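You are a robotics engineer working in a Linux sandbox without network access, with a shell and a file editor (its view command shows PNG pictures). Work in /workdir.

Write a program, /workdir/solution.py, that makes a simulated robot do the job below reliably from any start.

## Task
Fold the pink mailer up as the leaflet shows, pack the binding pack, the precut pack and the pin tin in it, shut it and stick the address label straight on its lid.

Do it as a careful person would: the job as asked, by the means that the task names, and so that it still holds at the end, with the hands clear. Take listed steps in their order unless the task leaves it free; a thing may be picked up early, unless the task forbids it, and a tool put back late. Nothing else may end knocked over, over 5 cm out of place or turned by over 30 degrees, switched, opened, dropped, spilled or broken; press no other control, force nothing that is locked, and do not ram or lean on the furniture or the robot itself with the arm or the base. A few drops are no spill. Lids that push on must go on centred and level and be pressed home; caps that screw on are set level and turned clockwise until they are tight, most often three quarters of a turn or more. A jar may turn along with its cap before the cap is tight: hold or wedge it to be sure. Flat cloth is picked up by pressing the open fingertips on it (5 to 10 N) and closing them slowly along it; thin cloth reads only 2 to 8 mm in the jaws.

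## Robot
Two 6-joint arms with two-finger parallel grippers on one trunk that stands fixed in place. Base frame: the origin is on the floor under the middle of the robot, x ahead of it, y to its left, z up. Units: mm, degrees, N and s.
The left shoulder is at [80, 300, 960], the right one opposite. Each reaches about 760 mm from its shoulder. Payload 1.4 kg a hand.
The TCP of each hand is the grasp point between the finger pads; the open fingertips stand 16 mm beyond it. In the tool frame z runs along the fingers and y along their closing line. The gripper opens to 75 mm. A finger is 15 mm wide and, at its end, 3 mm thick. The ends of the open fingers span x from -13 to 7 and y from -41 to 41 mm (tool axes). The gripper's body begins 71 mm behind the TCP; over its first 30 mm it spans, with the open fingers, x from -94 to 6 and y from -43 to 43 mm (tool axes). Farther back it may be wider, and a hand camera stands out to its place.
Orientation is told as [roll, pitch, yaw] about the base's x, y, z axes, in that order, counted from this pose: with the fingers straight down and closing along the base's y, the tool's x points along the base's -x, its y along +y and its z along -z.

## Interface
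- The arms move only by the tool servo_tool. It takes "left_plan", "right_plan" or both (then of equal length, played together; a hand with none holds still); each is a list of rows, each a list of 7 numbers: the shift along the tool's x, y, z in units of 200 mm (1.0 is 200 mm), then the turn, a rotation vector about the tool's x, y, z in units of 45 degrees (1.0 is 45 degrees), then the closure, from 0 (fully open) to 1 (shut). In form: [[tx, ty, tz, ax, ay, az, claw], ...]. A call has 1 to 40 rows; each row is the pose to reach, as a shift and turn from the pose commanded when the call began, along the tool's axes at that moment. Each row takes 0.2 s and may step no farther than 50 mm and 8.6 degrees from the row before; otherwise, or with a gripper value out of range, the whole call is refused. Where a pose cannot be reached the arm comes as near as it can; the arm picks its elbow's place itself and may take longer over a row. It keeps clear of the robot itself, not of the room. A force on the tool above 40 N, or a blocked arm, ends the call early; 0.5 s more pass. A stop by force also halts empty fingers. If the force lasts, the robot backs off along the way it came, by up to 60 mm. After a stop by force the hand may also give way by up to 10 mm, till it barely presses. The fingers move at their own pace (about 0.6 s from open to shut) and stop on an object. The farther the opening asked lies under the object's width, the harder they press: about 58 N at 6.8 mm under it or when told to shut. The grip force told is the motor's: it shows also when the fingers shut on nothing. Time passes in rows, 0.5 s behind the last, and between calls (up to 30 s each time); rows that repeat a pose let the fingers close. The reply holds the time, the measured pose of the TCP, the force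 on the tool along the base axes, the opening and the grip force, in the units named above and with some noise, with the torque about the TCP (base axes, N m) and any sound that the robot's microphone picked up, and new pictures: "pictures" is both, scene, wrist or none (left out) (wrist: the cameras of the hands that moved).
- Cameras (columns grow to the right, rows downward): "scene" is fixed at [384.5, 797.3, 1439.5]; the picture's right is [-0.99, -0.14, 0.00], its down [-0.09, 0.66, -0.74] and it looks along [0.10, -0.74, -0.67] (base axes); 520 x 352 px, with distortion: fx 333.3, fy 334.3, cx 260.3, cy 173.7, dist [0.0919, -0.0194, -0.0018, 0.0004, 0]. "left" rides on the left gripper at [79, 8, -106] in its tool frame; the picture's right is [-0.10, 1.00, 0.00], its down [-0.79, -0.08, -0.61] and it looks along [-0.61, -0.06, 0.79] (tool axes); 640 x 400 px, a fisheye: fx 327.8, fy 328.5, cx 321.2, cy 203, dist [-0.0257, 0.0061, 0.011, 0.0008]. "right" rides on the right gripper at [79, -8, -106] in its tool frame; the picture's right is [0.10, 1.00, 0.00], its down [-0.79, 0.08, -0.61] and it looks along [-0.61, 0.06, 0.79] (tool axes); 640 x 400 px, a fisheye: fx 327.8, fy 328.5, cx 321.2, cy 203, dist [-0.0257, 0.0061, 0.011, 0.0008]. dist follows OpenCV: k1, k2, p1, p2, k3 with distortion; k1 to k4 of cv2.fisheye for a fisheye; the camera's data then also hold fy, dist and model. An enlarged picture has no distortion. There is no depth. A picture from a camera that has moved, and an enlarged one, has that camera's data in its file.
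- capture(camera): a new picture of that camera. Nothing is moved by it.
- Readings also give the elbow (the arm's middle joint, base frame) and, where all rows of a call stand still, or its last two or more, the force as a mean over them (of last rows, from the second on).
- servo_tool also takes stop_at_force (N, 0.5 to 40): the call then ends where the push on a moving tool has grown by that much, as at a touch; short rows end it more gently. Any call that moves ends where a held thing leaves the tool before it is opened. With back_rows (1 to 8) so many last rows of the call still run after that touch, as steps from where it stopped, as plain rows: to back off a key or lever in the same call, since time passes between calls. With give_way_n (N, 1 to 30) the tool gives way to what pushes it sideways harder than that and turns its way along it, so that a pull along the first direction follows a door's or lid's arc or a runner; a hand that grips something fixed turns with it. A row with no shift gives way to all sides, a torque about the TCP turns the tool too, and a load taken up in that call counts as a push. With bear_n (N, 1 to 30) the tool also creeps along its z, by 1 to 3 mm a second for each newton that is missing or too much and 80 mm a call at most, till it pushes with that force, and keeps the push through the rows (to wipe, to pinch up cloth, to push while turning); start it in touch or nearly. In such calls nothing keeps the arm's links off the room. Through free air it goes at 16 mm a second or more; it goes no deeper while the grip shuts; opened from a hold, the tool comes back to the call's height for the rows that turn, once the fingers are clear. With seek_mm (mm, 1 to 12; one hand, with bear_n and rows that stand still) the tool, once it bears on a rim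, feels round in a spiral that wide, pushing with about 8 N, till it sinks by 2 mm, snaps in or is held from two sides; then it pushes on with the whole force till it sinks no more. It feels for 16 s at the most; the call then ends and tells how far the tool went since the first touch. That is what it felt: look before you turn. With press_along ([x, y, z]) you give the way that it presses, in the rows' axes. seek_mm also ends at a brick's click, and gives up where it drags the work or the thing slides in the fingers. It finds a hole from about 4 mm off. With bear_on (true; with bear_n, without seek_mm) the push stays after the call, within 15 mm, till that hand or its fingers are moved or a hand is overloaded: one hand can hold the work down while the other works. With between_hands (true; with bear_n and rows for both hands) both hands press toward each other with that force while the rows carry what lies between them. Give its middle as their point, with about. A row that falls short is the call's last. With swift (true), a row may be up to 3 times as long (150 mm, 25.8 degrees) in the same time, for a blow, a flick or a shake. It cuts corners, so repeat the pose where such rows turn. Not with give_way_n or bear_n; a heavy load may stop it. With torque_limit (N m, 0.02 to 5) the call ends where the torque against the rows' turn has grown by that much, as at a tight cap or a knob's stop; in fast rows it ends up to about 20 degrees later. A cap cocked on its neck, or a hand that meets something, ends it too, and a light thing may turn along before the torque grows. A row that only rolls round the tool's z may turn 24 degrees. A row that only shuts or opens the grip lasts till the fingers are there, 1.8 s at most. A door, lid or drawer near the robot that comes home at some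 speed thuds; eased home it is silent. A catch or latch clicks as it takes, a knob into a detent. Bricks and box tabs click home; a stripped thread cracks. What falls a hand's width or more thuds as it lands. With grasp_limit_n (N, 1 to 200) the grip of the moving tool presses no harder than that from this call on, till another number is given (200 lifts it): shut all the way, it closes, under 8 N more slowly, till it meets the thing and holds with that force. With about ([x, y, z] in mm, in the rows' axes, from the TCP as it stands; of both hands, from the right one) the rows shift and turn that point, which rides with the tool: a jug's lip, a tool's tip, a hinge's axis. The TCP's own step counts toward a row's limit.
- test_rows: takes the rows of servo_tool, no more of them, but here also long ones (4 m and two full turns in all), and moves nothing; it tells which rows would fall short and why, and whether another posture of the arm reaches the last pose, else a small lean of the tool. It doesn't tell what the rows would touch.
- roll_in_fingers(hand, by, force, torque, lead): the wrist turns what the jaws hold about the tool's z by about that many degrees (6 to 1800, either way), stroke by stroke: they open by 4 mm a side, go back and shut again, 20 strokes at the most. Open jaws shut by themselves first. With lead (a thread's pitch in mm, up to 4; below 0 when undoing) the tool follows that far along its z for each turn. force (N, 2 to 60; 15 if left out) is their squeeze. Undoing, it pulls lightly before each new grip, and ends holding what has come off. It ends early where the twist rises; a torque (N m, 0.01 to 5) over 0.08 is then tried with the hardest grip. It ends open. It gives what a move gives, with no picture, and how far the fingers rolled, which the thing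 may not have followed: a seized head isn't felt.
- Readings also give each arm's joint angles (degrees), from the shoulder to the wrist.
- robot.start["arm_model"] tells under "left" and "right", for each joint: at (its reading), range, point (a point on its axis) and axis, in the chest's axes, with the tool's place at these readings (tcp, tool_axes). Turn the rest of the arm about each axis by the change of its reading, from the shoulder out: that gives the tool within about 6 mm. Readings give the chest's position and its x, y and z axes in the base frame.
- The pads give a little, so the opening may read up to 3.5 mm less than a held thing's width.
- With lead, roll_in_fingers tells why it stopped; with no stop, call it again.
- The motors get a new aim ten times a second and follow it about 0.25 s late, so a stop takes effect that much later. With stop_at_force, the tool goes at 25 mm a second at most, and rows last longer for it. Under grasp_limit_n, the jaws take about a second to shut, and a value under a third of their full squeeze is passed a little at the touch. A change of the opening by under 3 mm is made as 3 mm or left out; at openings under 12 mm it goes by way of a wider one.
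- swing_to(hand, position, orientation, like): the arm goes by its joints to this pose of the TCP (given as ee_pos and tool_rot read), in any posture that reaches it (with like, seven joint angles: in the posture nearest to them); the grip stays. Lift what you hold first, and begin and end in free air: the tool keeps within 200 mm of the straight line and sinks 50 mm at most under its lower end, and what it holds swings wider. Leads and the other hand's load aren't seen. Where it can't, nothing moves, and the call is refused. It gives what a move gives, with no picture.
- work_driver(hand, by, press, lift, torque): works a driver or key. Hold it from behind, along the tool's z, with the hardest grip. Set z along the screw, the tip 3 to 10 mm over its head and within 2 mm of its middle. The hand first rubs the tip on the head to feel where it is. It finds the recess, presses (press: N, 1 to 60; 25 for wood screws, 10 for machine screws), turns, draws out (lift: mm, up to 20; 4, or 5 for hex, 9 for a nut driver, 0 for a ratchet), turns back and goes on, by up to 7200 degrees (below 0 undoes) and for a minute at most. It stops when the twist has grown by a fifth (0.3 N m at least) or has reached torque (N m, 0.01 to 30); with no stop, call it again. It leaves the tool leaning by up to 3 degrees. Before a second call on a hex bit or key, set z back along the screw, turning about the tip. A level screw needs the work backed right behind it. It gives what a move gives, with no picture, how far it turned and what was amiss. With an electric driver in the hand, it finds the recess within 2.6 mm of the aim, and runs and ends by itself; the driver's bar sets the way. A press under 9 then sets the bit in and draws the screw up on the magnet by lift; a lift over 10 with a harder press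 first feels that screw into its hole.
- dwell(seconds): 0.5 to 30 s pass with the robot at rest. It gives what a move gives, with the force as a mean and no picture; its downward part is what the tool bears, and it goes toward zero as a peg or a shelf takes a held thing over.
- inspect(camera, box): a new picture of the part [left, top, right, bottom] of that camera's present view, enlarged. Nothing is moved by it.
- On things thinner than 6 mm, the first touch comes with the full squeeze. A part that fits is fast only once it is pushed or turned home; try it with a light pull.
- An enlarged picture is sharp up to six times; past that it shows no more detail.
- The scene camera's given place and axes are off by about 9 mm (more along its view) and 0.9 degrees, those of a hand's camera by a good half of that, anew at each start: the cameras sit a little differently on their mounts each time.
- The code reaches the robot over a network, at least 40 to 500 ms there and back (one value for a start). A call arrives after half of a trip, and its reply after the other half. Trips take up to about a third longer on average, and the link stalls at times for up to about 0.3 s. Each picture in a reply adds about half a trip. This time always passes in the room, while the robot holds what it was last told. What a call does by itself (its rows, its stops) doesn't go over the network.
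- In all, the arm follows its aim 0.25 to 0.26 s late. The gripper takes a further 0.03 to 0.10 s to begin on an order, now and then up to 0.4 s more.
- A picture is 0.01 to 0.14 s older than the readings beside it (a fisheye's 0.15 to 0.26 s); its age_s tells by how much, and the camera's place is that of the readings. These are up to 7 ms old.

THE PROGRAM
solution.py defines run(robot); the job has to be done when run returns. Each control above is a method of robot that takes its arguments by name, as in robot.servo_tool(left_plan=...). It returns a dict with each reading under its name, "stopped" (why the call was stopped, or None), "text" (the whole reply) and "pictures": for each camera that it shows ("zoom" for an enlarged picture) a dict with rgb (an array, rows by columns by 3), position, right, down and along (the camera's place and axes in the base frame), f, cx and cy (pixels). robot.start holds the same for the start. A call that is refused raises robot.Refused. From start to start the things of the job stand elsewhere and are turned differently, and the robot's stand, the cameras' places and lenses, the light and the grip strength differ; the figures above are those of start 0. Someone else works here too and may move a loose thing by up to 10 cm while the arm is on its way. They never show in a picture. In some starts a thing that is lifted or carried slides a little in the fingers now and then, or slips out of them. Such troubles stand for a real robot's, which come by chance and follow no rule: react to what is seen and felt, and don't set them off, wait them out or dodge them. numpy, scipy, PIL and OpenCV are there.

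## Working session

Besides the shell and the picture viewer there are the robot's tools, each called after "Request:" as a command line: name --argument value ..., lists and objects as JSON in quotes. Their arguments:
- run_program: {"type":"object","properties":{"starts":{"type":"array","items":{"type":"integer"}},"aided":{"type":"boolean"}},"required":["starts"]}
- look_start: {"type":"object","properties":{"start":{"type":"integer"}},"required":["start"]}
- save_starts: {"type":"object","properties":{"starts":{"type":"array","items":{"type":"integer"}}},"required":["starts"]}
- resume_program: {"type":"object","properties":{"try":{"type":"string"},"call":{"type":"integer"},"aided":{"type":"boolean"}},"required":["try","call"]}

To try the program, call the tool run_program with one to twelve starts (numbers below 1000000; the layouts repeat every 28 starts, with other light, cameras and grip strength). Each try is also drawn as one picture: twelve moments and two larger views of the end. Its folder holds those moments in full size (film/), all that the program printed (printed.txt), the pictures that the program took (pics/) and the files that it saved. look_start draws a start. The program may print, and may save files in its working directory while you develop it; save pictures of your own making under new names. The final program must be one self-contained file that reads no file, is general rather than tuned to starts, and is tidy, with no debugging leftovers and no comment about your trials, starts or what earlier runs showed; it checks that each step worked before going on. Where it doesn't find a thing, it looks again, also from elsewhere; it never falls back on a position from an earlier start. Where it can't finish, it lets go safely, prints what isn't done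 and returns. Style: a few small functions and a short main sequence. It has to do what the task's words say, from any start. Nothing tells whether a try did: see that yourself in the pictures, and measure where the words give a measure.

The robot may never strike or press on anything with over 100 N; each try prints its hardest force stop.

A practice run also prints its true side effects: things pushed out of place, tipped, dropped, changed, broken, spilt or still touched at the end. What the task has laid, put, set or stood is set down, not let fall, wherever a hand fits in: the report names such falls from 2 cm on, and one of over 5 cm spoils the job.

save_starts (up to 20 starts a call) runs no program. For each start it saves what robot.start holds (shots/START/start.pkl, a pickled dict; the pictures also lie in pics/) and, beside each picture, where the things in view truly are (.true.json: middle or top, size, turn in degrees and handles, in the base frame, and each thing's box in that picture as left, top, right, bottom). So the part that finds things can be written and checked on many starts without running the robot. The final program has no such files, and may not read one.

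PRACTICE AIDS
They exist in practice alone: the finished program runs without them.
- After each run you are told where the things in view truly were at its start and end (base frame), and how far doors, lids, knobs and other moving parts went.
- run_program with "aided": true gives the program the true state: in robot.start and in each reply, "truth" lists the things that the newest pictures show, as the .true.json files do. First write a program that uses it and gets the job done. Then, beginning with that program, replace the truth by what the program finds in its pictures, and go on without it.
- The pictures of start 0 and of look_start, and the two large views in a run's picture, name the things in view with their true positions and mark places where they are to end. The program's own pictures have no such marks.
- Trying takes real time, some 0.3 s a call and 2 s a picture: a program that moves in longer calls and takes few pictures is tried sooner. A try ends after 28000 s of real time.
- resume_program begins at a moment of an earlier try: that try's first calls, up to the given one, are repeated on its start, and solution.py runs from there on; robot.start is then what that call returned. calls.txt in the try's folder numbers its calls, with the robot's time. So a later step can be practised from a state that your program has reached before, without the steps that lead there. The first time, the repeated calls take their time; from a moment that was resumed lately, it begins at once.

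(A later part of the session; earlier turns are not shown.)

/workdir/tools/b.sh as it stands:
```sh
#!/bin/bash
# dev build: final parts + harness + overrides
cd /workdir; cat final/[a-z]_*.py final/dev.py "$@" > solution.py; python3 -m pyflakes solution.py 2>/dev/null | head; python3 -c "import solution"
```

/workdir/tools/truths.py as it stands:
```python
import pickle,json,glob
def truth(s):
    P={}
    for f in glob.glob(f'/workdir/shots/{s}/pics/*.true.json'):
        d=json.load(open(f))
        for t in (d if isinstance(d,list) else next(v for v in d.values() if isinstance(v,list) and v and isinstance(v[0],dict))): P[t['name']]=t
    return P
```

```bash
cd /workdir && cat final/l_walls.py final/z_main.py
```

```text
# ---------------------------------------------------------------- holding the mailer

def approach(hand, T, gap, load=0):
    """Goes to a pose in the mailer's frame and looks from there; follows the mailer if it has been moved."""
    for _ in range(3):
        hand.travel(hand.rig.box.M @ T, gap, load)
        views = look(hand.rig, hand)
        if norm(change(hand.target(), hand.rig.box.M @ T)) < 25:
            return views
    raise Failed('the mailer does not stay in its place')


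def holds(hand, name):
    return hand.hold is not None and hand.hold[0] == name


def take_hold(hand, name, grip, gap=30, way=60, thickness=1.4):
    """Takes hold of the mailer; grip gives the tool's pose in the mailer's frame for the creases' angles."""
    box = hand.rig.box
    if holds(hand, name):
        return
    release(hand)
    approach(hand, backed(grip(box.angles), way), gap)
    hand.reach(backed(box.M @ grip(box.angles), way - 20), 3)
    hand.reach(box.M @ grip(box.angles))
    if not 0.5 * thickness < hand.pinch(25) < thickness + 2:
        raise Failed(f'the {hand.name} hand missed the {name}')
    hand.hold, hand.grip = (name, gap, way), inv(box.M) @ hand.target()


def release(hand):
    if hand.hold:
        (_, gap, way), hand.hold, T = hand.hold, None, hand.rig.box.M @ hand.grip
        hand.move(T, (T, gap), hold=2)
        hand.move(backed(T, way), step=20)


def carry(hand, goal):
    """Slides the held mailer to another place."""
    box = hand.rig.box
    if norm(change(box.M, goal)) > 10:
        path = drag_path(hand.rig, goal, hand.rig.loose_packs())
        hand.move(*lifted(path[2::2] @ hand.grip, 3), goal @ hand.grip, hold=1)
        box.M = goal


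def bear(hand, force):
    """Presses the held mailer on the table."""
    hand.move(hand.loaded(hand.rig.box.M @ hand.grip, -force * UP), step=10, hold=1)


def sweep(first, last, step):
    return np.linspace(first, last, int(abs(last - first) / step) + 2)


def check(box, name, low, high):
    if not low <= box.angles[name] <= high:
        raise Failed(f'the {name} crease stands at {box.angles[name]:.0f} degrees')


# ---------------------------------------------------------------- the front and back walls

def tipping(rig):
    """Where the left hand presses on the overhanging corner, and the attitude that keeps it clear of the stand."""
    corner = apply(inv(rig.bench.frame) @ rig.box.M, CORNER)
    corner[0] = max(corner[0], -20)
    corner, attitudes = apply(rig.bench.frame, corner), lean(*grid(range(180, 226, 15), (10, 20, 30), (60, 75, 90)).T)
    scores = np.min([ease(rig.left, at(corner + height * UP, attitudes), 0, rig.things()) for height in (40, -20)], 0)
    return corner, attitudes[(np.minimum(scores, 1.5) - attitudes[:, 2, 2]).argmax()]


def tip_blank(rig, corner, attitude):
    """Presses the overhanging corner down until the front wall is off the table; returns the blank's pose then."""
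    left, M, push = rig.left, rig.box.M, None
    sagging = {'left outer': -6, 'left top': -11, 'left inner': -11}
    left.reach(at(corner + 8 * UP, attitude))
    for first, last in ((0, 32), (37, 44)):
        turns = rig.bench.frame @ pose(R=rot(Y, -sweep(first, last, 9))) @ inv(rig.bench.frame)
        push = left.steer([(at(p, attitude), 0, XYZ) for p in apply(turns, corner)], push=push, limit=5, within=2.5, hold=1)
        guesses = [M @ pose(-7 * X) @ about(220 * X, Y, roll) @ about(290 * Y, X, -pitch) for roll in (1, 3) for pitch in (2, 5)]
        views = [scene_view(rig, rig.box.points()), hand_view(rig.right)]
        seen = max((Estimate(views, guess, rig.box.angles | sagging, (10, 10, 10, 4, 4, 4), dict.fromkeys(sagging, 4), 20)
                    for guess in guesses), key=lambda e: e.seen)
        note_tip(rig, M, seen)
        if seen.agreement > 0.45 and apply(seen.M, FRONT.point(61, 0))[2] > TABLE + (16 if first else 24):
            return seen.M
    raise Failed('the blank did not tip')


def get_under_front(rig):
    """Slips the right hand's fingers under the front wall while the left hand tips the blank."""
    left, right, box = rig.left, rig.right, rig.box
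    drag_to_edge(rig)
    left.rest()
    right.travel(box.M @ under_front(-45, 30), 0)
    left.travel(lifted(at(*tipping(rig)), 40), 0)
    look(rig, left, right)
    if overhanging(rig.bench, box.M) < 0:
        raise Failed('the blank has been moved')
    corner, attitude = tipping(rig)
    raised = tip_blank(rig, corner, attitude)
    M = lying(*raised[:2, 3], yaw_of(raised))
    right.reach(M @ under_front(-20))
    right.reach(M @ under_front(20))
    right.reach(M @ under_front(20, 18))
    left.move(at(corner, attitude), at(corner + 50 * UP, attitude), step=5)
    box.M = between(box.M, M, 0.5)
    box.expect({'front': 20}, 8)


def fold_front(rig):
    left, right, box = rig.left, rig.right, rig.box
    look(rig)
    if box.angles['front'] < 13:
        get_under_front(rig)
    else:
        start = front_stop(box.angles['front'], min(0.4 * box.angles['front'], 25))[0]
        approach(right, pose((0, -45, 15)) @ start, 0)
        right.move(box.M @ pose(-30 * Y) @ start, box.M @ start, step=10)
    left.travel(lifted(box.M @ FLOOR_PRESS, 60), 0)
    left.move(box.M @ FLOOR_PRESS, left.loaded(box.M @ FLOOR_PRESS, -22 * UP), step=10, hold=1)
    look(rig, left, right)
    check(box, 'front', 10, 100)
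    stops = [front_stop(angle) for angle in sweep(box.angles['front'], 142, 13)]
    box.expect({'front': 45}, 20)
    right.steer(stops, box.M, limit=8, within=5)
    note_peak(rig)
    rig.wait(30)
    right.move(*[box.M @ front_stop(angle)[0] for angle in sweep(130, 70, 12)], box.M @ front_stop(70, 25)[0], step=15)
    left.move(box.M @ FLOOR_PRESS, lifted(box.M @ FLOOR_PRESS, 90), step=15)
    box.expect({'front': 82}, 8)
    look(rig, left, right)
    check(box, 'front', 68, 100)
    left.rest()


def take_front(rig, name, grip):
    """Takes hold of the front wall as it leans, and sets it upright."""
    right, box = rig.right, rig.box

    def leaning(angles):
        return about(FRONT.origin, X, 88 - angles['front']) @ grip

    if not holds(right, name):
        release(right)
        box.expect({'front': min(box.angles['front'], 84)}, 7)
        take_hold(right, name, leaning)
        right.grip = about(FRONT.origin, X, box.angles['front'] - 88) @ right.grip
        right.move(box.M @ right.grip)
    box.expect({'front': 88}, 3)


def hold_front(rig, place):
    """Has the right hand hold the front wall, with the mailer at one of its places."""
    right, things = rig.right, rig.things(rig.box)
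    if not right.hold and ease(right, rig.box.M @ FRONT_GRIP, 30, things) < 0.8:
        path = drag_path(rig, place, rig.loose_packs())
        take_front(rig, 'middle of the front wall', FIRST_GRIP)
        carry(right, path[np.minimum(*(ease(right, path @ grip, 30, things) for grip in (FIRST_GRIP, FRONT_GRIP))).argmax()])
    take_front(rig, 'front wall', FRONT_GRIP)
    carry(right, place)


def take_lid(rig):
    """Tips the blank by its front wall, takes the lid's corner and lays the floor down again."""
    left, right, box = rig.left, rig.right, rig.box
    back, lid = box.angles['back'], box.angles['lid']
    share = np.clip(1 - back / 20, 0, 1)
    held, raised = box.M @ hanging(share)
    left.travel(lifted(backed(raised @ lid_grip(back, lid), 90), 60 * share), 55)
    right.move(held @ right.grip, step=10, hold=2)
    left.reach(backed(raised @ lid_grip(back, lid), 90), 3)
    note_tip(rig, raised, None)
    left.reach(raised @ lid_grip(back, lid))
    if not 0.7 < left.pinch(58) < 3.5:
        raise Failed('the left hand missed the lid')
    ts = np.linspace(0.1, 1, 10)
    lowered = [box.M @ tipped(1, 16 * share * (1 - t * t), 5 * share * (1 - t)) for t in ts]
    rig.move({left: [M @ lid_grip(back + 35 * share * t, lid + 5 * share * t) for M, t in zip(lowered, ts)],
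              right: [M @ right.grip for M in lowered]})


def fold_back(rig):
    left, right, box = rig.left, rig.right, rig.box
    if box.angles['back'] >= 85:
        return
    hold_front(rig, rig.places['back'])
    look(rig)
    take_lid(rig)
    bear(right, 12)
    keys = [key for key in BACK_FOLD if key[0] > box.angles['back']]
    box.expect({'back': 45, 'lid': -20}, 20)
    left.steer([(lid_grip(*key), 0, [Y, UP]) for key in keys], box.M, limit=13, within=5)
    note_peak(rig)
    rig.wait(30)
    left.steer([(lid_grip(*key), 0, [Y, UP]) for key in ((150, -72), (130, -56), (110, -40), (97, -25))], box.M, limit=10, within=6)
    T = box.M @ lid_grip(92, -30)
    left.move(T, (T, 50), hold=2)
    left.move(backed(T, 100))
    box.expect({'back': 90, 'lid': -40}, 8)
    box.expect({'left back ear': -25, 'right back ear': -25}, 12)
    look(rig, left)
    check(box, 'back', 85, 104)


# ---------------------------------------------------------------- the ears and the side walls

def push_ear(hand, wall, peak):
    rig, box, name = hand.rig, hand.rig.box, f'{hand.name} {wall} ear'

    def stop(*where):
        return ear_stop(hand.side, wall, box.angles, *where)

    first = box.angles[name]
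    start = box.M @ (stop(first, 48, 22) if first < 30 else stop(first, 40, 14))[0]
    hand.travel(lifted(backed(start, 60), 40), 0)
    hand.move(backed(start, 60), start, step=20)
    stops, leave = [stop(angle) for angle in (*sweep(first, peak, 17), peak)], [stop(a)[0] for a in (peak - 30, 100, 65)]
    box.expect({name: 45}, 25)
    hand.steer(stops, box.M)
    note_peak(rig)
    rig.wait(30)
    hand.move(*box.M @ leave, backed(box.M @ leave[-1], 70))
    box.expect({name: 86}, 8)
    box.expect({wall: box.angles[wall]}, 4)
    look(rig, hand)


def fold_ear(hand, wall):
    box, name, peak = hand.rig.box, f'{hand.name} {wall} ear', 150
    for _ in range(4):
        if box.angles[name] < 84:
            push_ear(hand, wall, peak)
            peak = min(peak + np.clip((89 - box.angles[name]) / 0.6, 6, 18), 178)
    check(box, name, 80, 108)


def get_under_side(hand):
    """Slips the fingers under the flat side wall while the other hand tips the mailer; returns the keys that follow."""
    rig, box, side, holder = hand.rig, hand.rig.box, hand.side, hand.other
    hand.travel(lifted(box.M @ beside_wall(side, 150, 12), 80), 0)
    hand.move(box.M @ beside_wall(side, 150, 12), step=20)
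    holder.move(box.M @ tipped(side, 8, 2, 150 if side > 0 else 93) @ holder.grip, step=10, hold=2)
    hand.move(box.M @ beside_wall(side, 107, 6), step=15)
    rig.move({hand: [box.M @ roll_stop(side, *key)[0] for key in ROLL_KEYS[:2]],
              holder: [box.M @ holder.grip, holder.loaded(box.M @ holder.grip, -8 * UP)]}, step=10)
    return ROLL_KEYS[2:]


def get_over_side(hand, outer, inner):
    """Brings the open fingers over a side wall that has sprung back half way; returns the keys that follow."""
    first = (outer, inner - 20, 40, min(105 - outer, 50), 25, 60, 1.5)
    T, gap, _ = roll_stop(hand.side, *first)
    hand.travel(backed(hand.rig.box.M @ T, 70), gap)
    hand.move(hand.rig.box.M @ T, step=15)
    return np.vstack([first, ROLL_KEYS[ROLL_KEYS[:, 1] > np.clip(inner + 40, 80, 160)]])


def lock_side(hand):
    """Squeezes the rolled wall and draws it down until its tabs click into the floor."""
    rig, M, side = hand.rig, hand.rig.box.M, hand.side
    hand.move((M @ wall_grip(side, 14), 0), hold=6, grasp_limit_n=30)
    for force in (8, 12, 15):
        if 'click' not in rig.heard:
            hand.move(hand.loaded(M @ wall_grip(side, 12), -force * UP), step=4, hold=3, grasp_limit_n=5)
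    hand.move(M @ wall_grip(side, 10), (M @ wall_grip(side, 10), 22), hold=1)
    hand.move(lifted(M @ wall_grip(side), 65), step=15)


def fold_side(hand):
    rig, box, side = hand.rig, hand.rig.box, hand.side
    creases = [side_name(side) + part for part in ('outer', 'top', 'inner')]
    outer, top, inner = map(box.angles.get, creases)
    keys = get_under_side(hand) if outer < 25 else get_over_side(hand, outer, top + inner)
    note_peak(rig)
    stops = [roll_stop(side, *key) for a, b in zip(keys, keys[1:]) for key in np.linspace(a, b, 5)[1:]]
    box.expect(dict(zip(creases, (52, 45, 45))), 15)
    rig.heard = ''
    hand.steer(stops, box.M, step=12)
    note_peak(rig)
    if norm(change(hand.pose(), box.M @ stops[-1][0])[:3]) > 22:
        raise Failed(f'the {hand.name} wall did not roll over')
    lock_side(hand)
    if 'click' not in rig.heard:
        look(rig, hand)
        check(box, creases[0], 80, 100)


def bear_on_wall(hand, force):
    """Presses on the top of a side wall; returns the poses that lead off it."""
    T = hand.rig.box.M @ wall_press(hand.side)
    hand.travel(backed(T, 45), 2)
    hand.reach(lifted(T, 6), 1.5)
    hand.move(T, hand.loaded(T, -force * UP), step=6, hold=3)
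    return [T, backed(T, 45)]


def build_side(rig, side):
    """Folds one side's ears in and rolls its wall over them, while the other hand holds the mailer."""
    hand, box, name = rig.hand(side), rig.box, side_name(side)
    if side > 0:
        hold_front(rig, rig.places['left'])
    else:
        hold_wall(rig.left, rig.places['right'])
    bear(hand.other, 8)
    look(rig, hand)
    if box.angles[name + 'outer'] < 75:
        fold_ear(hand, 'front')
        fold_ear(hand, 'back')
        fold_side(hand)
    box.expect(dict.fromkeys(['front', 'back', *(name + part for part in ('outer', 'top', 'inner', 'front ear', 'back ear'))], 90), 2)
    for force in (18, 28):
        if 'click' not in rig.heard:
            hand.move(*bear_on_wall(hand, force), step=10)
    look(rig, hand)
    check(box, name + 'outer', 82, 98)
    if 'click' not in rig.heard:
        raise Failed(f'the {name}wall did not click home')


def hold_wall(hand, place):
    """Has a hand hold its locked side wall, with the mailer at a place."""
    take_hold(hand, 'side wall', lambda angles: wall_grip(hand.side), 28, 65, 6)
    release(hand.other)
    hand.other.rest()
    carry(hand, place)


# ---------------------------------------------------------------- the job

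def let_go(rig):
    """Sets down what the hands carry, opens them, draws them back from whatever they touch and takes them to their rests."""
    for hand in rig.hands:
        with contextlib.suppress(Failed):
            if hand.load and hand.opening() > 0.2:
                hand.load()
        T, hand.hold, hand.load = hand.pose(), None, None
        with contextlib.suppress(Failed):
            hand.move(T, (T, min(hand.opening() + 15, 75)), hold=2)
            hand.move(*[P for P in (backed(T, 30), lifted(backed(T, 60), 20)) if ease(hand, P, 0, NOTHING) > 0.3] or [T])
        hand.settle()
    for hand in rig.hands:
        with contextlib.suppress(Failed):
            hand.rest()


def look_anew(rig):
    """Finds out how the mailer lies after a mishap."""
    try:
        look(rig)
    except Failed:
        rig.box.M = find_mailer(rig, rig.box.angles, 0.55)
        look(rig)


def attempt(rig, step, *arguments, tries=4):
    """Does a step, and does it anew if it fails."""
    for count in range(tries):
        try:
            if count and rig.bench:
                look_anew(rig)
            return step(rig, *arguments)
        except (Failed, rig.robot.Refused, ValueError) as trouble:
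            print(trouble)
            let_go(rig)
    raise Failed(f'{step.__name__} failed {tries} times')


def job(rig):
    return [('find the mailer', calibrate),
            ('find the packs', plan),
            *[(f'move the {pack.name} aside', move_aside, pack) for pack in rig.packs],
            ('raise the front wall', fold_front),
            ('raise the back wall', fold_back),
            ('build the left wall', build_side, 1),
            ('build the right wall', build_side, -1),
            *[(f'pack the {pack.name}', stow, pack) for pack in rig.packs],
            ('fold the tuck', fold_tuck),
            ('fold the right wing', fold_right_wing),
            ('fold the left wing', fold_left_wing),
            ('shut the lid', shut),
            ('stick the label on', stick_label),
            ('press the label down', smooth_label),
            ('check lid and label', check_label)]


def run(robot):
    rig = Rig(robot)
    steps = job(rig)
    with contextlib.suppress(Failed):
        while steps:
            attempt(rig, *steps[0][1:])
            del steps[0]
    let_go(rig)
    print('Not done: ' + ', '.join(step[0] for step in steps) if steps else 'The mailer is packed, shut and labelled.')
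```

```bash
cd /workdir && cat runs/068_start20/states.txt 2>/dev/null | cut -c1-40; ls runs | tail -15; cat tools/fails.sh tools/out.sh; tools/b.sh exp/f0.py
```

```text
110 208.8 68.0 552.6 969.7 58.4 -531.0 9
141 279.0 80.7 548.5 976.2 60.0 -530.3 9
201 387.6 310.1 416.9 844.4 59.4 -531.9 
317 588.8 81.5 549.4 976.1 413.2 -71.6 7
392 717.1 419.3 202.7 912.4 375.9 -99.0 
474 874.4 407.1 115.8 847.7 417.8 -47.2 
568 1050.7 454.4 93.0 784.7 410.9 -80.9 
607 1120.8 79.5 550.2 975.5 414.4 -11.2 
638 1171.0 420.7 -52.1 869.7 58.3 -531.8
666 1211.9 397.4 38.8 865.1 58.5 -532.0 
067_start20
067_start25
067_start4
068_start1
068_start13
068_start14
068_start16
068_start19
068_start2
068_start20
068_start23
068_start25
068_start4
068_start6
068_start9
#!/bin/bash
# tools/fails.sh RUN : last finished step before each trouble
cd /workdir; tools/out.sh $1 '==|!!!|\*\*\*|END' ${2:-170} | grep -v "click" | sed -e 's/ done: call//' -e 's/hand out of reach, approached as far as the arm can/OOR/' | awk '/^== [0-9]/{last=$0; next} {if(last)print last; last=""; print} END{if(last)print last}'
#!/bin/bash
# tools/out.sh RUN [grep pattern] : out.txt of all starts of a run
cd /workdir; for d in runs/$(printf %03d $1)_start*; do echo "--- $d"; grep -E "${2:-.}" $d/out.txt | cut -c1-${3:-220}; done
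```

```bash
cd /workdir && cat final/m_lid.py final/n_label.py
```

```text
# ---------------------------------------------------------------- packing

def place_box(rig):
    """Has the open box stand free where it can be packed and shut."""
    stage, place = STAGES['lid'], rig.places['lid']
    look(rig)
    if stage.ease(rig, rig.box.M) < min(stage.ease(rig, place), 1) - 0.5:
        hold_wall(rig.left, place)
    release(rig.left)


def lies_in_box(hand, pack):
    views = approach(hand, lifted(slot(pack), 100), hand.gap)
    inside = apply(hand.rig.box.M, level(np.arange(-84, 85, 2), np.arange(-54, 55, 2), 16))
    return max(view.plan(pack.shows(view), inside).mean() for view in views) > 0.03


def stow(rig, pack):
    """Puts a pack into its slot in the box."""
    hand = rig.hand(pack.side)
    place_box(rig)
    hand.other.rest()
    if pack.T is None:
        if lies_in_box(hand, pack):
            return
        find_pack(rig, pack)
    if packing_ease(rig, pack, pack.T) < 0.2:
        park(rig, pack, rig.box.points())
        hand.other.rest()
    grasp = max(grasps(pack.across, [pack.rake]), key=lambda G: grasp_ease(hand, pack, pack.T, G))
    pick(hand, pack, grasp)
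    approach(hand, lifted(slot(pack), 95), 0, 45)
    put(hand, pack, grasp, rig.box.M @ slot(pack) @ inv(grasp), lifted)
    if not lies_in_box(hand, pack):
        raise Failed(f'the {pack.name} is not in the box')


# ---------------------------------------------------------------- the lid

def hold_lid(rig, lid):
    """Has the left hand hold the lid, across its flat wing, at this angle."""
    left, box = rig.left, rig.box
    if not left.hold:
        rig.right.rest()
        place_box(rig)
        take_hold(left, 'lid', lambda angles: lid_clamp(angles['lid']), 40, 90)
    left.move(*[box.M @ lid_clamp(angle) for angle in sweep(box.angles['lid'], lid, 8)], step=15, hold=1)
    left.grip = lid_clamp(lid)
    left.reach(box.M @ left.grip, 3)
    box.expect({'lid': lid}, 4)


def wrap_flap(hand, name, peak):
    """Pushes a flap of the lid round with one finger, and pinches it over against the other."""
    rig, box, holder = hand.rig, hand.rig.box, hand.other
    approach(hand, *flap_entry(name, box.angles)[0])
    angles, held = box.angles, inv(holder.pose()) @ box.M
    hand.move(*[(box.M @ T, gap) for T, gap in flap_entry(name, angles)], step=20)
    box.expect({name: 45}, 25)
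    stops = [flap_stop(name, angles, a, np.interp(a, (peak - 35, peak - 5), (26, 0))) for a in sweep(angles[name], peak, 15)]
    hand.steer(stops, lambda: holder.pose() @ held, limit=5, within=5)
    note_peak(rig)
    rig.wait(30)
    leave = [(box.M @ T, gap) for T, gap, _ in (flap_stop(name, angles, share * peak) for share in (0.86, 0.7, 0.52))]
    hand.move(*leave, (backed(leave[-1][0], 45), 74), step=15)
    box.expect({name: 0.6 * peak}, 8)
    box.expect({'lid': angles['lid']}, 4)
    look(rig, hand)


def fold_flap(hand, name, wanted):
    box, peak = hand.rig.box, wanted / 0.6
    for _ in range(4):
        if box.angles[name] < wanted - 6:
            wrap_flap(hand, name, peak)
            peak = min(peak + np.clip((wanted - box.angles[name]) / 0.6, 5, 15), 175)
    check(box, name, wanted - 8, 115)


def fold_tuck(rig):
    hold_lid(rig, 15)
    fold_flap(rig.right, 'tuck', 70)


def fold_right_wing(rig):
    hold_lid(rig, -8)
    fold_flap(rig.right, 'right wing', 92)


def fold_left_wing(rig):
    look(rig)
    take_hold(rig.right, 'tuck', lambda angles: tuck_clamp(angles['lid'], angles['tuck']), 40, 55)
    release(rig.left)
    fold_flap(rig.left, 'left wing', 92)


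def hook_lid(rig):
    """Pinches the tuck in against the lid, and leads it down behind the front wall."""
    left, right, box = rig.left, rig.right, rig.box
    off = bear_on_wall(left, 15) if box.angles['lid'] > 25 else ()
    T, gap, _ = hook_stop(box.angles['lid'], box.angles['tuck'], 18, 6)
    approach(right, backed(T, 25), gap)
    lid, tuck = box.angles['lid'], box.angles['tuck']
    T, gap, _ = hook_stop(lid, tuck, 18, 6)
    right.move((box.M @ T, gap), step=15, hold=1)
    pinched = np.clip(52, lid, lid + 22)
    stops = [hook_stop(lid + (pinched - lid) * t * t, tuck + (119 - tuck) * min(1.3 * t, 1), 18 - 22 * t)
             for t in (0.25, 0.45, 0.62, 0.8, 1)]
    stops += [hook_stop(angle, 119, np.interp(angle, (40, 65), (-4, 0))) for angle in sweep(pinched, 72, 9)[1:]]
    box.expect({'lid': 45}, 25)
    right.steer(stops, box.M, limit=3, within=3, step=8)
    note_peak(rig)
    if off:
        left.move(*off, step=10)


def shut(rig):
    right, box = rig.right, rig.box
    rig.left.rest()
    release(right)
    box.expect({'lid': box.angles['lid']}, 8)
    look(rig, right)
    if box.angles['lid'] < 70:
        hook_lid(rig)
    else:
        approach(right, lifted(lid_press(73)[0], 20), 40)
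    pad, T = finger(-27), box.M @ lid_press(90)[0]
    right.steer([lid_press(angle) for angle in (73, 75, 78, 83, 90)], box.M, limit=3, within=3, point=pad, step=8)
    for force in (4, 8, 14):
        right.move(right.loaded(T, -force * UP, pad), hold=2)
    right.move(T, lifted(T, 90), step=15)
    box.expect({'lid': 90, 'tuck': 90}, 4)
    rig.wait(10)
    if not is_shut(rig):
        raise Failed(f"the lid stands at {box.angles['lid']:.0f} degrees")


def is_shut(rig):
    rig.rest()
    rig.box.expect({'lid': rig.box.angles['lid']}, 8)
    look(rig)
    return 86 < rig.box.angles['lid'] < 96


# ---------------------------------------------------------------- the label

def label_pattern(height, band, front):
    """Points in a band about the label's outline, from a place near its front on: weighted up inside, down outside."""
    step = band / 3
    points = grid(np.arange(-54 + step / 2, 54, step), np.arange(69 - step / 2, front, -step), [height])
    outside = (abs(points[:, :2]) - (30, 45)).max(1)
    points, inside = points[abs(outside) < band], outside[abs(outside) < band] < 0
    return points, np.where(inside, 1 / inside.sum(), -1 / (~inside).sum())


def whiteness(view, height):
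    """What sets the label off from the dark feeder, or from the pink lid."""
    return np.clip((view.light / view.bright - 0.5) / 0.3 if height == FEEDER else 1 - view.pink / (2 * PINK), 0, 1)


def fit_label(view, L, height):
    """The pose near L of the label at this height, and how well its edges stand out there."""
    image, front = whiteness(view, height), -15 if height == FEEDER else -69
    for band, span in ((18, 24), (9, 8), (4.5, 3), (4.5, 1)):
        L, score = search_near([view], [image], *label_pattern(height, band, front), L, span, 0.6 * span)
    return L, score


def label_roll(hand, L):
    """The roll of the hand with which the label is best taken."""
    return max((90, -90), key=lambda roll: min(hand.solve(lifted(L, FEEDER) @ label_grasp(roll))[1], 12))


def search_label(view, places, yaws):
    return search([view], [whiteness(view, FEEDER)], *label_pattern(FEEDER, 24, -15), places, yaws)[0]


def find_label(rig):
    """Looks for the label on its feeder, and makes sure of it from near by."""
    right = rig.right
    for view in overviews(rig):
        L = search_label(view, grid(range(380, 800, 12), range(-560, 100, 12)), range(-150, -29, 10))
        for _ in range(3):
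            T = backed(lifted(L, FEEDER) @ at(0 * UP, lean(90, 42, label_roll(right, L))), 115)
            if right.solve(T)[1] < 0:
                break
            right.travel(T, 75)
            near, guess = hand_view(right), L
            L = search_label(near, L[:2, 3] + grid(*[range(-110, 111, 10)] * 2), yaw_of(L) + np.arange(-30, 31, 10))
            L, score = fit_label(near, L, FEEDER)
            note_label(rig, L, score)
            if score > 0.65 and norm(change(guess, L)) < 30:
                return L
    raise Failed('the label was not found')


def take_label(rig):
    """Peels the label off by its free end; returns the roll that the hand holds it with."""
    right, L = rig.right, find_label(rig)
    roll = label_roll(right, L)

    def beside(back, height=0):
        return L @ pose((0, -back, FEEDER + height)) @ label_grasp(roll)

    right.travel(beside(35, 45), 75)
    L, score = fit_label(hand_view(right), L, FEEDER)
    note_label(rig, L, score)
    if score < 0.45:
        raise Failed('the label has been moved')
    right.move((beside(35), 26), step=15)
    right.reach(beside(35))
    right.reach(beside(0))
    if right.pinch(25) < 0.2:
        raise Failed('the label is not between the fingers')
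    right.load = functools.partial(lay_label, right, lifted(L, FEEDER), roll)
    right.move(beside(4, 10), beside(10, 25), beside(20, 60), step=6, careful=True)
    return roll


def lay_label(hand, place, roll):
    """Lays the held label down, its far end first."""
    hand.travel(place @ label_stop(roll, 70), load=70)
    hand.load = None
    for height in (55, 42, 35, 27, 20, 13):
        hand.reach(place @ label_stop(roll, height))
        note_label(hand.rig)


def press_label(hand, u, v):
    T = hand.rig.box.M @ label_press(u, v)
    hand.move(lifted(T, 20), T, hand.loaded(T, -6 * UP), step=10, hold=2)
    return [T, lifted(T, 20)]


def stick_label(rig):
    """Lays the label on the lid, where the left hand holds it down while the right one lets go."""
    left, right, box = rig.left, rig.right, rig.box
    rig.rest()
    if fit_label(look(rig)[0], box.M, LID)[1] > 0.4:
        return
    roll = take_label(rig)
    left.travel(backed(box.M @ label_press(0, 25), 130), 75)
    approach(right, lifted(label_stop(roll, 85), LID), 0, 70)
    look(rig, left)
    if right.opening() < 0.2:
        raise Failed('the label has slipped out')
    lay_label(right, lifted(box.M, LID), roll)
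    left.travel(lifted(box.M @ label_press(0, 25), 40), 0)
    off = press_label(left, 0, 25)
    T = right.target()
    right.set_gap(6, hold=3)
    right.move(*[pose(box.M[:3, :3] @ way) @ T for way in ((0, -22, 0), (30, -28, 10), (80, -28, 27))], step=6)
    right.rest()
    left.move(*off, step=10)


def smooth_label(rig):
    approach(rig.left, lifted(label_press(18, 32), 50), 0)
    for u, v in ((18, 32), (-18, 32), (-18, 0), (0, 0), (18, 0), (18, -32), (-18, -32), (0, -35)):
        rig.left.move(*press_label(rig.left, u, v), step=10)


def check_label(rig):
    box = rig.box
    if not is_shut(rig):
        shut(rig)
    L, score = fit_label(scene_view(rig, box.points()), box.M, LID)
    u, v, *_, turn = change(box.M, L)
    note_label(rig, L, score)
    if score < 0.4:
        raise Failed('the label is not seen on the lid')
    if abs(turn) > 5 or abs(u) > 20 or abs(v) > 12:
        raise Failed(f'the label sits {np.hypot(u, v):.0f} mm off the middle and {abs(turn):.0f} degrees askew')
```

Request:
resume_program --try "068_start20" --call 317 --aided true

```text
start 20: the program ran to its end; ended at 1791 s after 657 calls; force stops 0; side effects: none; picture: runs/069_start20/film.png
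truly, at the start (base frame, mm): pink mailer middle [447.0, -48.0, 741.0], turned -58.0 degrees; binding pack middle [345.0, -317.0, 748.0], turned 28.0 degrees; pink mailer inside top [451.0, -46.0, 742.0], turned -58.0 degrees; precut pack middle [384.0, 217.0, 748.0], turned -15.0 degrees; pin tin middle [476.0, 208.0, 748.0], turned -159.0 degrees; address label middle [465.0, -429.0, 815.0], turned -64.0 degrees; pink mailer left inner wall middle [347.0, 114.0, 741.0], turned to 0.0 degrees (shut 90.0, open 0.0); pink mailer left wall top middle [365.0, 86.0, 741.0], turned to 0.0 degrees (shut 90.0, open 0.0); pink mailer left outer wall middle [382.0, 57.0, 741.0], turned to -0.0 degrees (shut 90.0, open 0.0); pink mailer left front ear middle [311.0, 5.0, 741.0], turned to -0.0 degrees (shut 90.0, open 0.0); pink mailer right front ear middle [434.0, -194.0, 741.0], turned to -0.0 degrees (shut 90.0, open 0.0); pink mailer left back ear middle [461.0, 97.0, 741.0], turned to 0.0 degrees (shut 90.0, open 0.0); pink mailer front wall middle [372.0, -95.0, 741.0], turned to 0.0 degrees (shut 90.0, open 0.0); pink mailer right outer wall middle [513.0, -154.0, 741.0], turned to -0.0 degrees (shut 90.0, open 0.0); label feeder middle [499.0, -412.0, 777.0], turned -64.0 degrees; pink mailer right wall top middle [530.0, -183.0, 741.0], turned to 0.0 degrees (shut 90.0, open 0.0)
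truly, at the end (base frame, mm): pink mailer middle [419.0, -12.0, 741.0], turned -74.0 degrees; address label middle [417.0, -12.0, 802.0], turned -74.0 degrees; cone pin middle [410.0, -675.0, 784.0], turned -90.0 degrees
truly, parts that move: pink mailer left inner wall turns from 90 (shut) to 0 (open) degrees: 0 at the start, -13.1 to 107.8 on the way, 90.6 at the end; pink mailer left wall top turns from 90 (shut) to 0 (open) degrees: 0 at the start, -12.8 to 103.6 on the way, 88.7 at the end; pink mailer left outer wall turns from 90 (shut) to 0 (open) degrees: -0 at the start, -7.6 to 90.4 on the way, 89.6 at the end; pink mailer left front ear turns from 90 (shut) to 0 (open) degrees: -0 at the start, -1.6 to 148.9 on the way, 89.5 at the end; pink mailer right front ear turns from 90 (shut) to 0 (open) degrees: -0 at the start, -1.4 to 148.8 on the way, 89.5 at the end; pink mailer left back ear turns from 90 (shut) to 0 (open) degrees: 0 at the start, -77.5 to 142.9 on the way, 89.5 at the end; pink mailer front wall turns from 90 (shut) to 0 (open) degrees: 0 at the start, 0 to 138 on the way, 89.4 at the end; pink mailer right outer wall turns from 90 (shut) to 0 (open) degrees: -0 at the start, -0 to 90.4 on the way, 89.6 at the end
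```

```bash
cd /workdir && cut -c1-200 runs/069_start20/out.txt
```

```text
resumed (0, -68, '/workdir/runs/068_start20/state317.pkl')
[322] look 393/0.94 true [436  41 741  11   0] off [-1.2 12.1  1.6] front=82
[337] look 448/0.90 true [408   3 741 -51   0] off [-0.6 11.1  1.6] front=82
[345] look 232/0.90 true [403  -2 741 -64   0] off [ 0.  11.2  2. ] 
[353] hang [ 9.1 -4.9  2.9  0.5 -0.8 -1.9] true [406  -6 780 -64  15] off [-3.  15.2  2. ] front=84(87) rt=8(0) ri=6(0)
[391] peek fold_back true [394  -8 741 -65   0] off [ 9.  17.2  3. ] lbe=-39(0) front=91(87) rbe=-39(0) back=134(45) lid=-74(-20)
[401] look 117/0.76 true [395  -8 741 -65   0] off [ 0.5 13.5  2.1] lbe=-44(-25) front=91(87) rbe=-44(-25) lid=-38
== 6 raise the back wall done: call 401 t=726 cpu=5 mem=130
[406] look 216/0.86 true [460  39 741 -73   0] off [-1.6 14.7  1.9] lbe=-44 rbe=-44(-25) lid=-38(-42)
[421] peek push_ear true [460  39 741 -73   0] off [-1.6 14.7  1.9] lfe=149(45) lbe=-44 rbe=-44(-25) lid=-38(-42)
[426] look 246/0.72 true [460  39 741 -73   0] off [-2.4 14.3  1.6] lbe=-44 rbe=-44(-25) lid=-38(-41)
[444] peek push_ear true [460  39 741 -73   0] off [-2.4 14.3  1.6] lbe=142(45) rbe=-44(-25) back=84(90) lid=-38(-41)
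[449] look 277/0.91 true [461  39 741 -73   0] off [-1.6 15.3  1.8] lbe=85 rbe=-44(-21) back=84 lid=-38(-42)
[456] peek fold_side true [463  40 741 -73   0] off [-3.6 14.3  1.8] li=10(0) lt=11(0) lo=19(0) lbe=85 rbe=-43(-21) back=85 lid=-38(-42)
[477] peek fold_side true [463  40 741 -73   0] off [-3.6 14.3  1.8] li=59(45) lt=104(45) lo=90(52) lbe=90(86) rbe=-43(-21) back=86 lid=-38(-42)
   [480] *** {'heard': 'click, click'}
[485] look 282/0.88 true [463  40 741 -73   0] off [-1.6 15.1  1.6] rbe=-43(-40) lid=-38(-42)
== 7 build the left wall done: call 485 t=887 cpu=9 mem=132
[490] look 270/0.83 true [463  40 741 -73   0] off [-1.7 14.3  1.5] rbe=-43(-40) lid=-38(-41)
[503] look 106/0.83 true [ 450    7  741 -105    0] off [-1.7 13.7  1.2] rbe=-43(-40) lid=-41
[518] peek push_ear true [ 450    7  741 -105    0] off [-1.7 13.7  1.2] rfe=148(45) rbe=-40 lid=-41
[523] look 231/0.78 true [ 450    7  741 -105    0] off [-1.6 12.   1.3] rbe=-40 lid=-41
[541] peek push_ear true [ 450    7  741 -106    0] off [-1.6 12.   2.3] rbe=141(45) lid=-41
[546] look 191/0.81 true [ 450    7  741 -106    0] off [ 0.  12.6  2.3] rbe=85 lid=-41
[553] peek fold_side true [ 451    7  742 -106    1] off [-1.  12.6  2.3] ro=19(0) rt=9(0) ri=9(0) rbe=85 lid=-41
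[574] peek fold_side true [ 451    7  741 -106    0] off [-1.  12.6  2.3] ro=90(52) rt=104(45) ri=58(45) rbe=90(85) lid=-41
   [577] *** {'heard': 'click, click'}
[582] look 141/0.79 true [ 451    7  741 -106    0] off [-1.6 13.5  2.3] lid=-41
== 8 build the right wall done: call 582 t=1070 cpu=16 mem=136
[583] look 91/0.81 true [ 451    7  741 -106    0] off [-2.2 14.1  2.1] lid=-41
[605] look 175/0.92 true [411  -1 741 -74   0] off [-0.9 11.8  1.5] ri=92(89) lid=-41
[613] put binding pack right [416   4  17] true [417.0, -6.0, 750.0] 0 in box [ 6.5  4.4 10. ]
[618] look 175/0.90 true [411  -1 741 -74   0] off [-1.6 11.5  1.5] ri=92(89) lid=-42
== 9 pack the binding pack done: call 618 t=1138 cpu=17 mem=137
[619] look 91/0.90 true [411  -1 741 -74   0] off [-2.  12.6  1.6] ri=92(89) lid=-42
[636] look 324/0.85 true [411  -1 741 -74   0] off [-1.4 13.1  1.5] lt=89(96) ro=90(103) ri=92(86) lid=-42
[642] put pin tin left [427 -37  17] true [426.0, -48.0, 750.0] 0 in box [49.3  1.5 10. ]
[647] look 188/0.88 true [411  -1 741 -74   0] off [0.2 7.9 1.7] lt=89(96) ro=90(96) ri=92(86) lid=-42
== 10 pack the pin tin done: call 647 t=1187 cpu=22 mem=146
[648] look 101/0.94 true [411  -1 741 -74   0] off [-1.8 11.8  1.5] lt=89(96) ro=90(96) ri=92(86) lid=-42
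[663] look 211/0.82 true [411  -1 741 -74   0] off [-0.8 10.9  1.6] lt=89(95) ro=90(94) ri=92(86) lid=-42
[670] put precut pack left [398  54 107] true [401.0, 41.0, 750.0] 0 in box [-43.1   2.   10. ]
[675] look 210/0.82 true [411  -1 741 -74   0] off [-0.8 10.9  1.6] lt=89(95) ro=90(93) ri=92(86) lid=-42
== 11 pack the precut pack done: call 675 t=1226 cpu=22 mem=146
[676] look 137/0.93 true [411  -1 741 -74   0] off [-1.  11.8  1.5] lt=89(96) ri=92(86) lid=-42
[688] look 114/0.77 true [411  -1 741 -74   0] off [-1.7 11.6  1.9] lt=89(96) ri=92(86) lid=-42
[703] look 99/0.60 true [411  -6 743 -74   2] off [-0.4 11.8  1.5] lt=89(96) ri=92(86) lid=12
[718] peek wrap_flap true [408  -7 742 -74   1] off [ 2.6 12.8  1.5] lt=89(96) ri=92(86) lid=15 tuck=117(45)
[726] look 82/0.66 true [409  -6 742 -74   1] off [ 0.6 12.1  1.4] lt=89(97) ri=92(86) lid=14 tuck=70
== 12 fold the tuck done: call 726 t=1340 cpu=38 mem=347
[734] look 75/0.72 true [413 -12 743 -75   1] off [-1.3 11.6  2.1] lt=89(97) ri=92(86) lid=-9 tuck=70
[748] peek wrap_flap true [413 -12 743 -75   1] off [-1.3 11.6  2.1] lt=89(97) ri=92(86) lid=-9 tuck=70 rw=150(45)
[753] look 124/0.85 true [414 -10 743 -74   1] off [-1.4 10.3  0.5] lt=89(96) ri=92(86) lid=-9 tuck=70 rw=90
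== 13 fold the right wing done: call 753 t=1408 cpu=40 mem=347
[759] look 141/0.73 true [414 -10 743 -74   1] off [-0.9 10.   1.1] lt=89(96) rt=88(91) ri=92(86) lid=-9 tuck=70 rw=90
[764] look 91/0.83 true [414 -10 743 -74   1] off [-1.7 10.8  1.2] lt=89(96) rt=88(91) ri=92(86) lid=-9 tuck=70 rw=90
[779] look 174/0.66 true [416 -11 743 -74   1] off [-0.7 11.   1.1] lt=89(97) ri=92(86) lid=-8 tuck=70 rw=90
[794] peek wrap_flap true [414 -14 741 -74   0] off [ 1.3 14.   1.1] lt=89(97) ri=92(86) lw=155(45) lid=-7 tuck=70 rw=90
[802] look 236/0.75 true [415 -15 741 -75   0] off [-1.1 12.7  1.9] lt=89(97) ri=92(86) lw=92 lid=-7 tuck=69 rw=90
== 14 fold the left wing done: call 802 t=1500 cpu=56 mem=347
[809] look 214/0.87 true [415 -15 741 -75   0] off [-0.8 13.6  2. ] lt=89(97) rt=88(91) ri=92(86) lw=92 lid=-6 tuck=69 rw=90
[815] look 170/0.85 true [415 -15 741 -75   0] off [-0.7 11.7  1.9] lt=89(98) rt=88(91) ri=92(86) lw=92 lid=-6 tuck=69 rw=90
[833] peek hook_lid true [419 -12 741 -74   0] off [-4.7  8.7  0.9] lt=89(98) rt=88(91) ri=92(86) lw=92 lid=69(45) tuck=111(71) rw=90
[848] look 100/0.93 true [419 -12 741 -74   0] off [-0.2 12.   1.2] lt=89(98) rt=88(91) ri=92(86) lw=92 lid=91(86) tuck=89 rw=90
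   [848] !!! the lid stands at 86 degrees ['shut:2025']
[855] look 99/0.93 true [419 -12 741 -74   0] off [ 0.7 10.6  1.1] lt=89(97) ro=90(94) rt=88(91) ri=92(86) lw=92 lid=91(86) tuck=89 rw=90
[858] look 92/0.91 true [419 -12 741 -74   0] off [2.4 9.  1.2] lt=89(97) ro=90(94) rt=88(91) ri=92(86) lw=92 lid=91(86) tuck=89 rw=90
[864] look 165/0.85 true [419 -12 741 -74   0] off [2.9 7.6 1.4] lt=89(97) ro=90(95) rt=88(91) ri=92(86) lw=92 lid=91(86) tuck=89 rw=90
[879] look 94/0.88 true [419 -12 741 -74   0] off [3.8 7.1 1.2] lt=89(97) ro=90(95) rt=88(91) ri=92(86) lw=92 lid=91(87) tuck=89 rw=90
== 15 shut the lid done: call 879 t=1636 cpu=59 mem=347
[880] look 103/0.87 true [419 -12 741 -74   0] off [4.  7.3 1.3] lt=89(98) ro=90(97) rt=88(91) ri=92(86) lw=92 lid=91(86) tuck=89 rw=90
[885] label [465.0, -429.0, 815.0] -64.0 tilt 0 in box [413.5 -70.7  75. ] 10.0 off [13.3 17.   2.2] 0.94 gap 74.4
[889] label [465.0, -429.0, 815.0] -64.0 tilt 0 in box [413.5 -70.7  75. ] 10.0 off [13.7 15.3  1.4] 0.91 gap 74.4
[904] look 115/0.78 true [419 -12 741 -74   0] off [1.6 8.2 1.2] lt=89(98) ro=90(97) rt=88(91) ri=92(86) lw=92 lid=91(87) tuck=89 rw=90
[907] look 102/0.84 true [419 -12 741 -74   0] off [-0.5 12.8  1.3] lt=89(98) ro=90(97) rt=88(91) ri=92(86) lw=92 lid=91 tuck=89 rw=90
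[913] label [423.0, -12.0, 839.0] -74.0 tilt 38 in box [ 1.1  3.8 99. ] 0.0 gap 0.4
[916] label [425.0, -10.0, 829.0] -74.0 tilt 36 in box [-0.3  6.3 89. ] 0.0 gap 0.4
[919] label [424.0, -10.0, 825.0] -74.0 tilt 29 in box [-0.5  5.4 85. ] 0.0 gap 0.4
[922] label [423.0, -10.0, 821.0] -74.0 tilt 23 in box [-0.8  4.4 81. ] 0.0 gap 0.4
[925] label [420.0, -11.0, 818.0] -74.0 tilt 18 in box [-0.7  1.2 78. ] 0.0 gap 0.4
[929] label [420.0, -12.0, 814.0] -74.0 tilt 10 in box [ 0.3  1.  74. ] 0.0 gap 0.4
== 16 stick the label on done: call 938 t=1727 cpu=63 mem=347
[943] look 111/0.74 true [419 -12 741 -74   0] off [-0.5  8.6  1.3] lt=89(98) ro=90(97) rt=88(91) ri=92(86) lw=92 lid=91 tuck=89 rw=90
== 17 press the label down done: call 959 t=1771 cpu=65 mem=347
[962] look 96/0.92 true [419 -12 741 -74   0] off [1.1 8.3 1. ] lt=89(98) ro=90(97) rt=88(91) ri=92(86) lw=92 lid=91(87) tuck=89 rw=90
[963] label [417.0, -12.0, 802.0] -74.0 tilt 2 in box [-0.6 -1.9 62. ] 0.0 off [-0.9 13.  -0.4] 0.92 gap 6.8
== 18 check lid and label done: call 963 t=1779 cpu=66 mem=347
[974] peek END true [419 -12 741 -74   0] off [1.1 8.3 1. ] lt=89(98) ro=90(97) rt=88(91) ri=92(86) lw=92 lid=91(87) tuck=89 rw=90
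```

View /workdir/runs/069_start20/film.png

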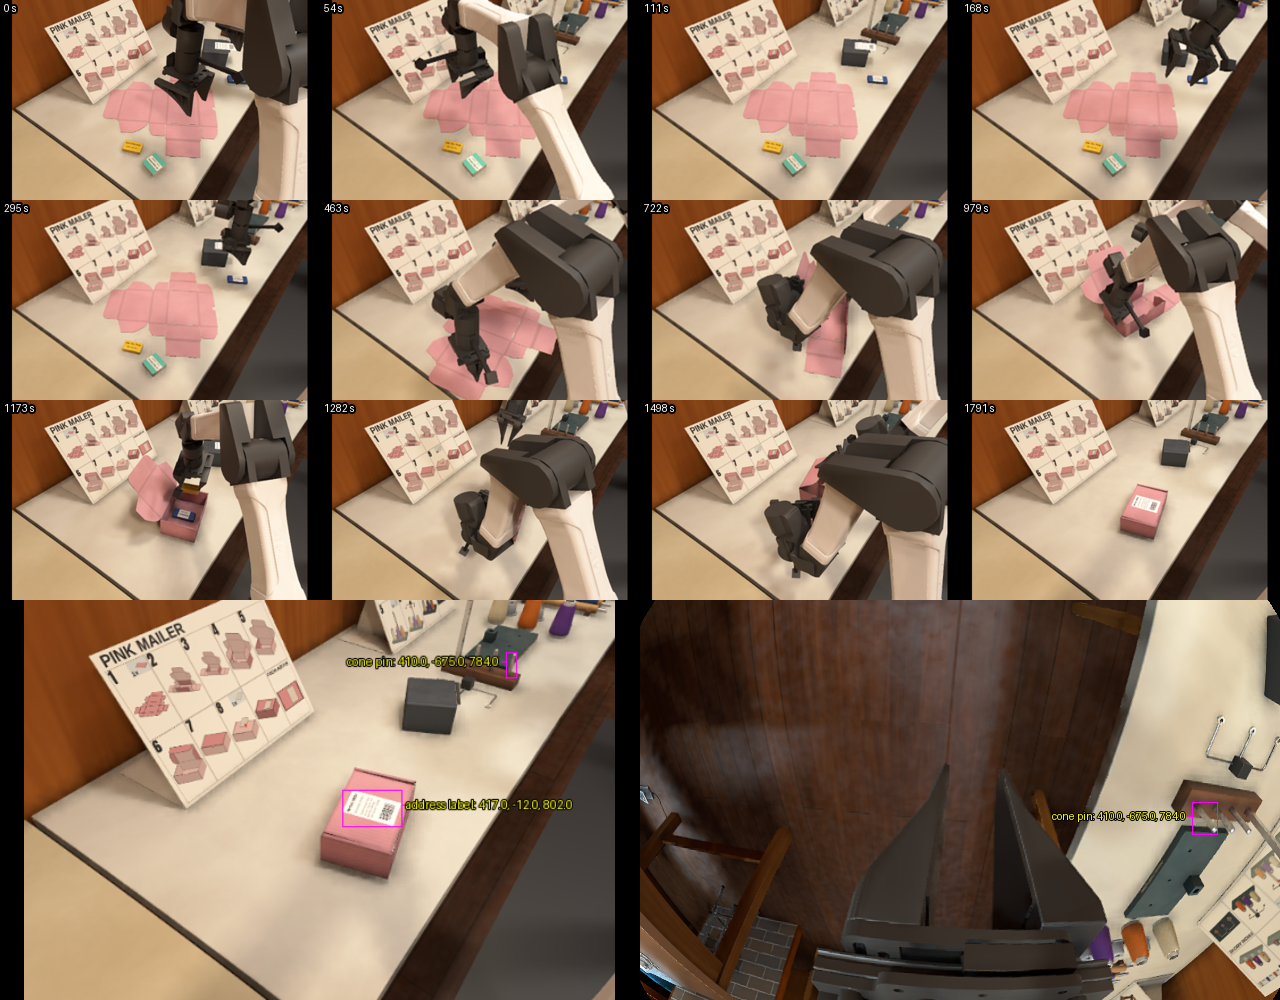

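```bash
cd /workdir && free -m; cat /sys/fs/cgroup/memory.max 2>/dev/null; nproc; cat tools/off.py; ls runs/069_start20/ runs/069_start20/pics | head -80 | tr '\n' ' '
```

```text
               total        used        free      shared  buff/cache   available
Mem:            3984         347        3666          13         190        3637
Swap:              0           0           0
2
# offline helpers: rebuild rigs / views from a run folder
import sys; sys.path.insert(0,'/workdir')
import solution as S
from solution import *
print=builtins.print
from PIL import Image
exec(open('/workdir/tools/truths.py').read())
np.set_printoptions(precision=2,suppress=True,linewidth=200)
def rdir(run,start): return f'/workdir/runs/{run:03d}_start{start}'
def pic(d,n):
    log=pickle.load(open(d+'/log.pkl','rb'))[0]; ns=[e[0] for e in log if e[1] in('capture','inspect')]
    fs=sorted(glob.glob(f'{d}/pics/*.png'),key=lambda f:int(os.path.basename(f).split('_')[0]))
    f=fs[ns.index(n)-len(ns)]
    p=json.load(open(f[:-4]+'.json')); p['rgb']=np.array(Image.open(f).convert('RGB'))
    return p
def fresh_rig(start):
    class R: pass
    R.start=pickle.load(open(f'/workdir/shots/{start}/start.pkl','rb'))
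    return Rig(R)
def state(run,start,n):
    u=Unpickler(open(f'{rdir(run,start)}/state{n}.pkl','rb')); u.robot=None
    s=u.load(); upgrade(s[0]); return s
def shots(run,start,rig,lo=0,hi=1e9):
    d=rdir(run,start); log=pickle.load(open(d+'/log.pkl','rb'))[0]
    for n,tool,kw,r,aims in log:
        if 'left_ee_pos' in r: rig.reply=r
        if tool in('capture','inspect') and lo<=n<=hi:
            yield n,kw['camera'],S._photograph(rig,kw['camera'],{'pictures':{'p':pic(d,n)}}),r
def overlay(v,edges=None,scale=1):
    im=v.rgb.copy(); im[v.open<.5]=im[v.open<.5]*.6+(0,0,70)
    im=cv2.resize(im,None,fx=scale,fy=scale)
    if edges is not None and len(edges.index):
        for p,f,o in zip(v.project(edges.points),edges.found,edges.outer):
            cv2.circle(im,np.int32((p+.5)*scale).tolist(),1,((0,255,0) if o else (0,255,255)) if f else ((255,0,0) if o else (255,160,0)),-1)
    return im[::-1,::-1].copy() if v.fisheye else im
def sheet(ims,cols,scale=1,name='a'):
    ims=[cv2.resize(i,None,fx=scale,fy=scale,interpolation=cv2.INTER_AREA) for i in ims]
    h=max(i.shape[0] for i in ims);w=max(i.shape[1] for i in ims)
    M=np.zeros((h*((len(ims)+cols-1)//cols),w*min(cols,len(ims)),3),np.uint8)
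    for k,i in enumerate(ims): M[k//cols*h:k//cols*h+i.shape[0],k%cols*w:k%cols*w+i.shape[1]]=i
    Image.fromarray(M).save(f'/workdir/view/{name}.png')
def tagged(im,t):
    cv2.putText(im,str(t),(3,16),0,.55,(255,255,0),2); return im
def states(run,s): return sorted(int(f.split('state')[1][:-4]) for f in glob.glob(rdir(run,s)+'/state*.pkl'))
def px(p): return np.int32(np.c_[(650-p[...,1].ravel()),(900-p[...,0].ravel())]*0.37)
def dots(im,p,c):
    for a in px(p): cv2.circle(im,a.tolist(),1,c,-1)
def hand_cloud(gap=0):
    P=[]
    for z in np.arange(18,-52,-3.):
        lo=np.interp(-z,(-18,35,48),(-5,-55,-94)); th=np.interp(-z,(-18,4,28,50),(3,6.5,14,22))
        P+=[(x,s*(gap/2+y),z) for x in np.linspace(lo,7,int((7-lo)/8)+2) for y in (0,th if True else 0) for s in (1,-1)]
    P+=[(x,y,z) for x in np.linspace(-96,6,10) for y in np.linspace(-43,43,7) for z in (-58,-82)]
    P+=[(-44+28*cos(a),28*sin(a),z) for a in range(0,360,30) for z in (-90,-110,-130,-150,-180)]
    P+=[(x,y,z) for x in (64,79,94) for y in (-20,0,20) for z in (-100,-130)]+[(x,0,-110) for x in (0,20,40)]
    return np.array(P)
runs/069_start20/: calls.txt film film.png log.pkl out.txt pics printed.txt solution.py state401.pkl state485.pkl state582.pkl state618.pkl state647.pkl state675.pkl state726.pkl state753.pkl state802.pkl state879.pkl state938.pkl state959.pkl state963.pkl states.txt  runs/069_start20/pics: 1000_left.json 1000_left.png 1019_zoom.json 1019_zoom.png 1020_zoom.json 1020_zoom.png 1031_zoom.json 1031_zoom.png 362_zoom.json 362_zoom.png 364_right.json 364_right.png 378_zoom.json 378_zoom.png 380_right.json 380_right.png 389_zoom.json 389_zoom.png 396_left.json 396_left.png 397_scene.json 397_scene.png 436_zoom.json 436_zoom.png 445_zoom.json 445_zoom.png 447_left.json 447_left.png 450_zoom.json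 450_zoom.png 452_left.json 452_left.png 467_zoom.json 467_zoom.png 471_zoom.json 471_zoom.png 473_left.json 473_left.png 491_zoom.json 491_zoom.png 495_zoom.json 495_zoom.png 497_left.json 497_left.png 504_zoom.json 504_zoom.png 525_zoom.json 525_zoom.png 532_zoom.json 532_zoom.png 534_left.json 534_left.png 537_zoom.json 537_zoom.png 539_left.json 
```

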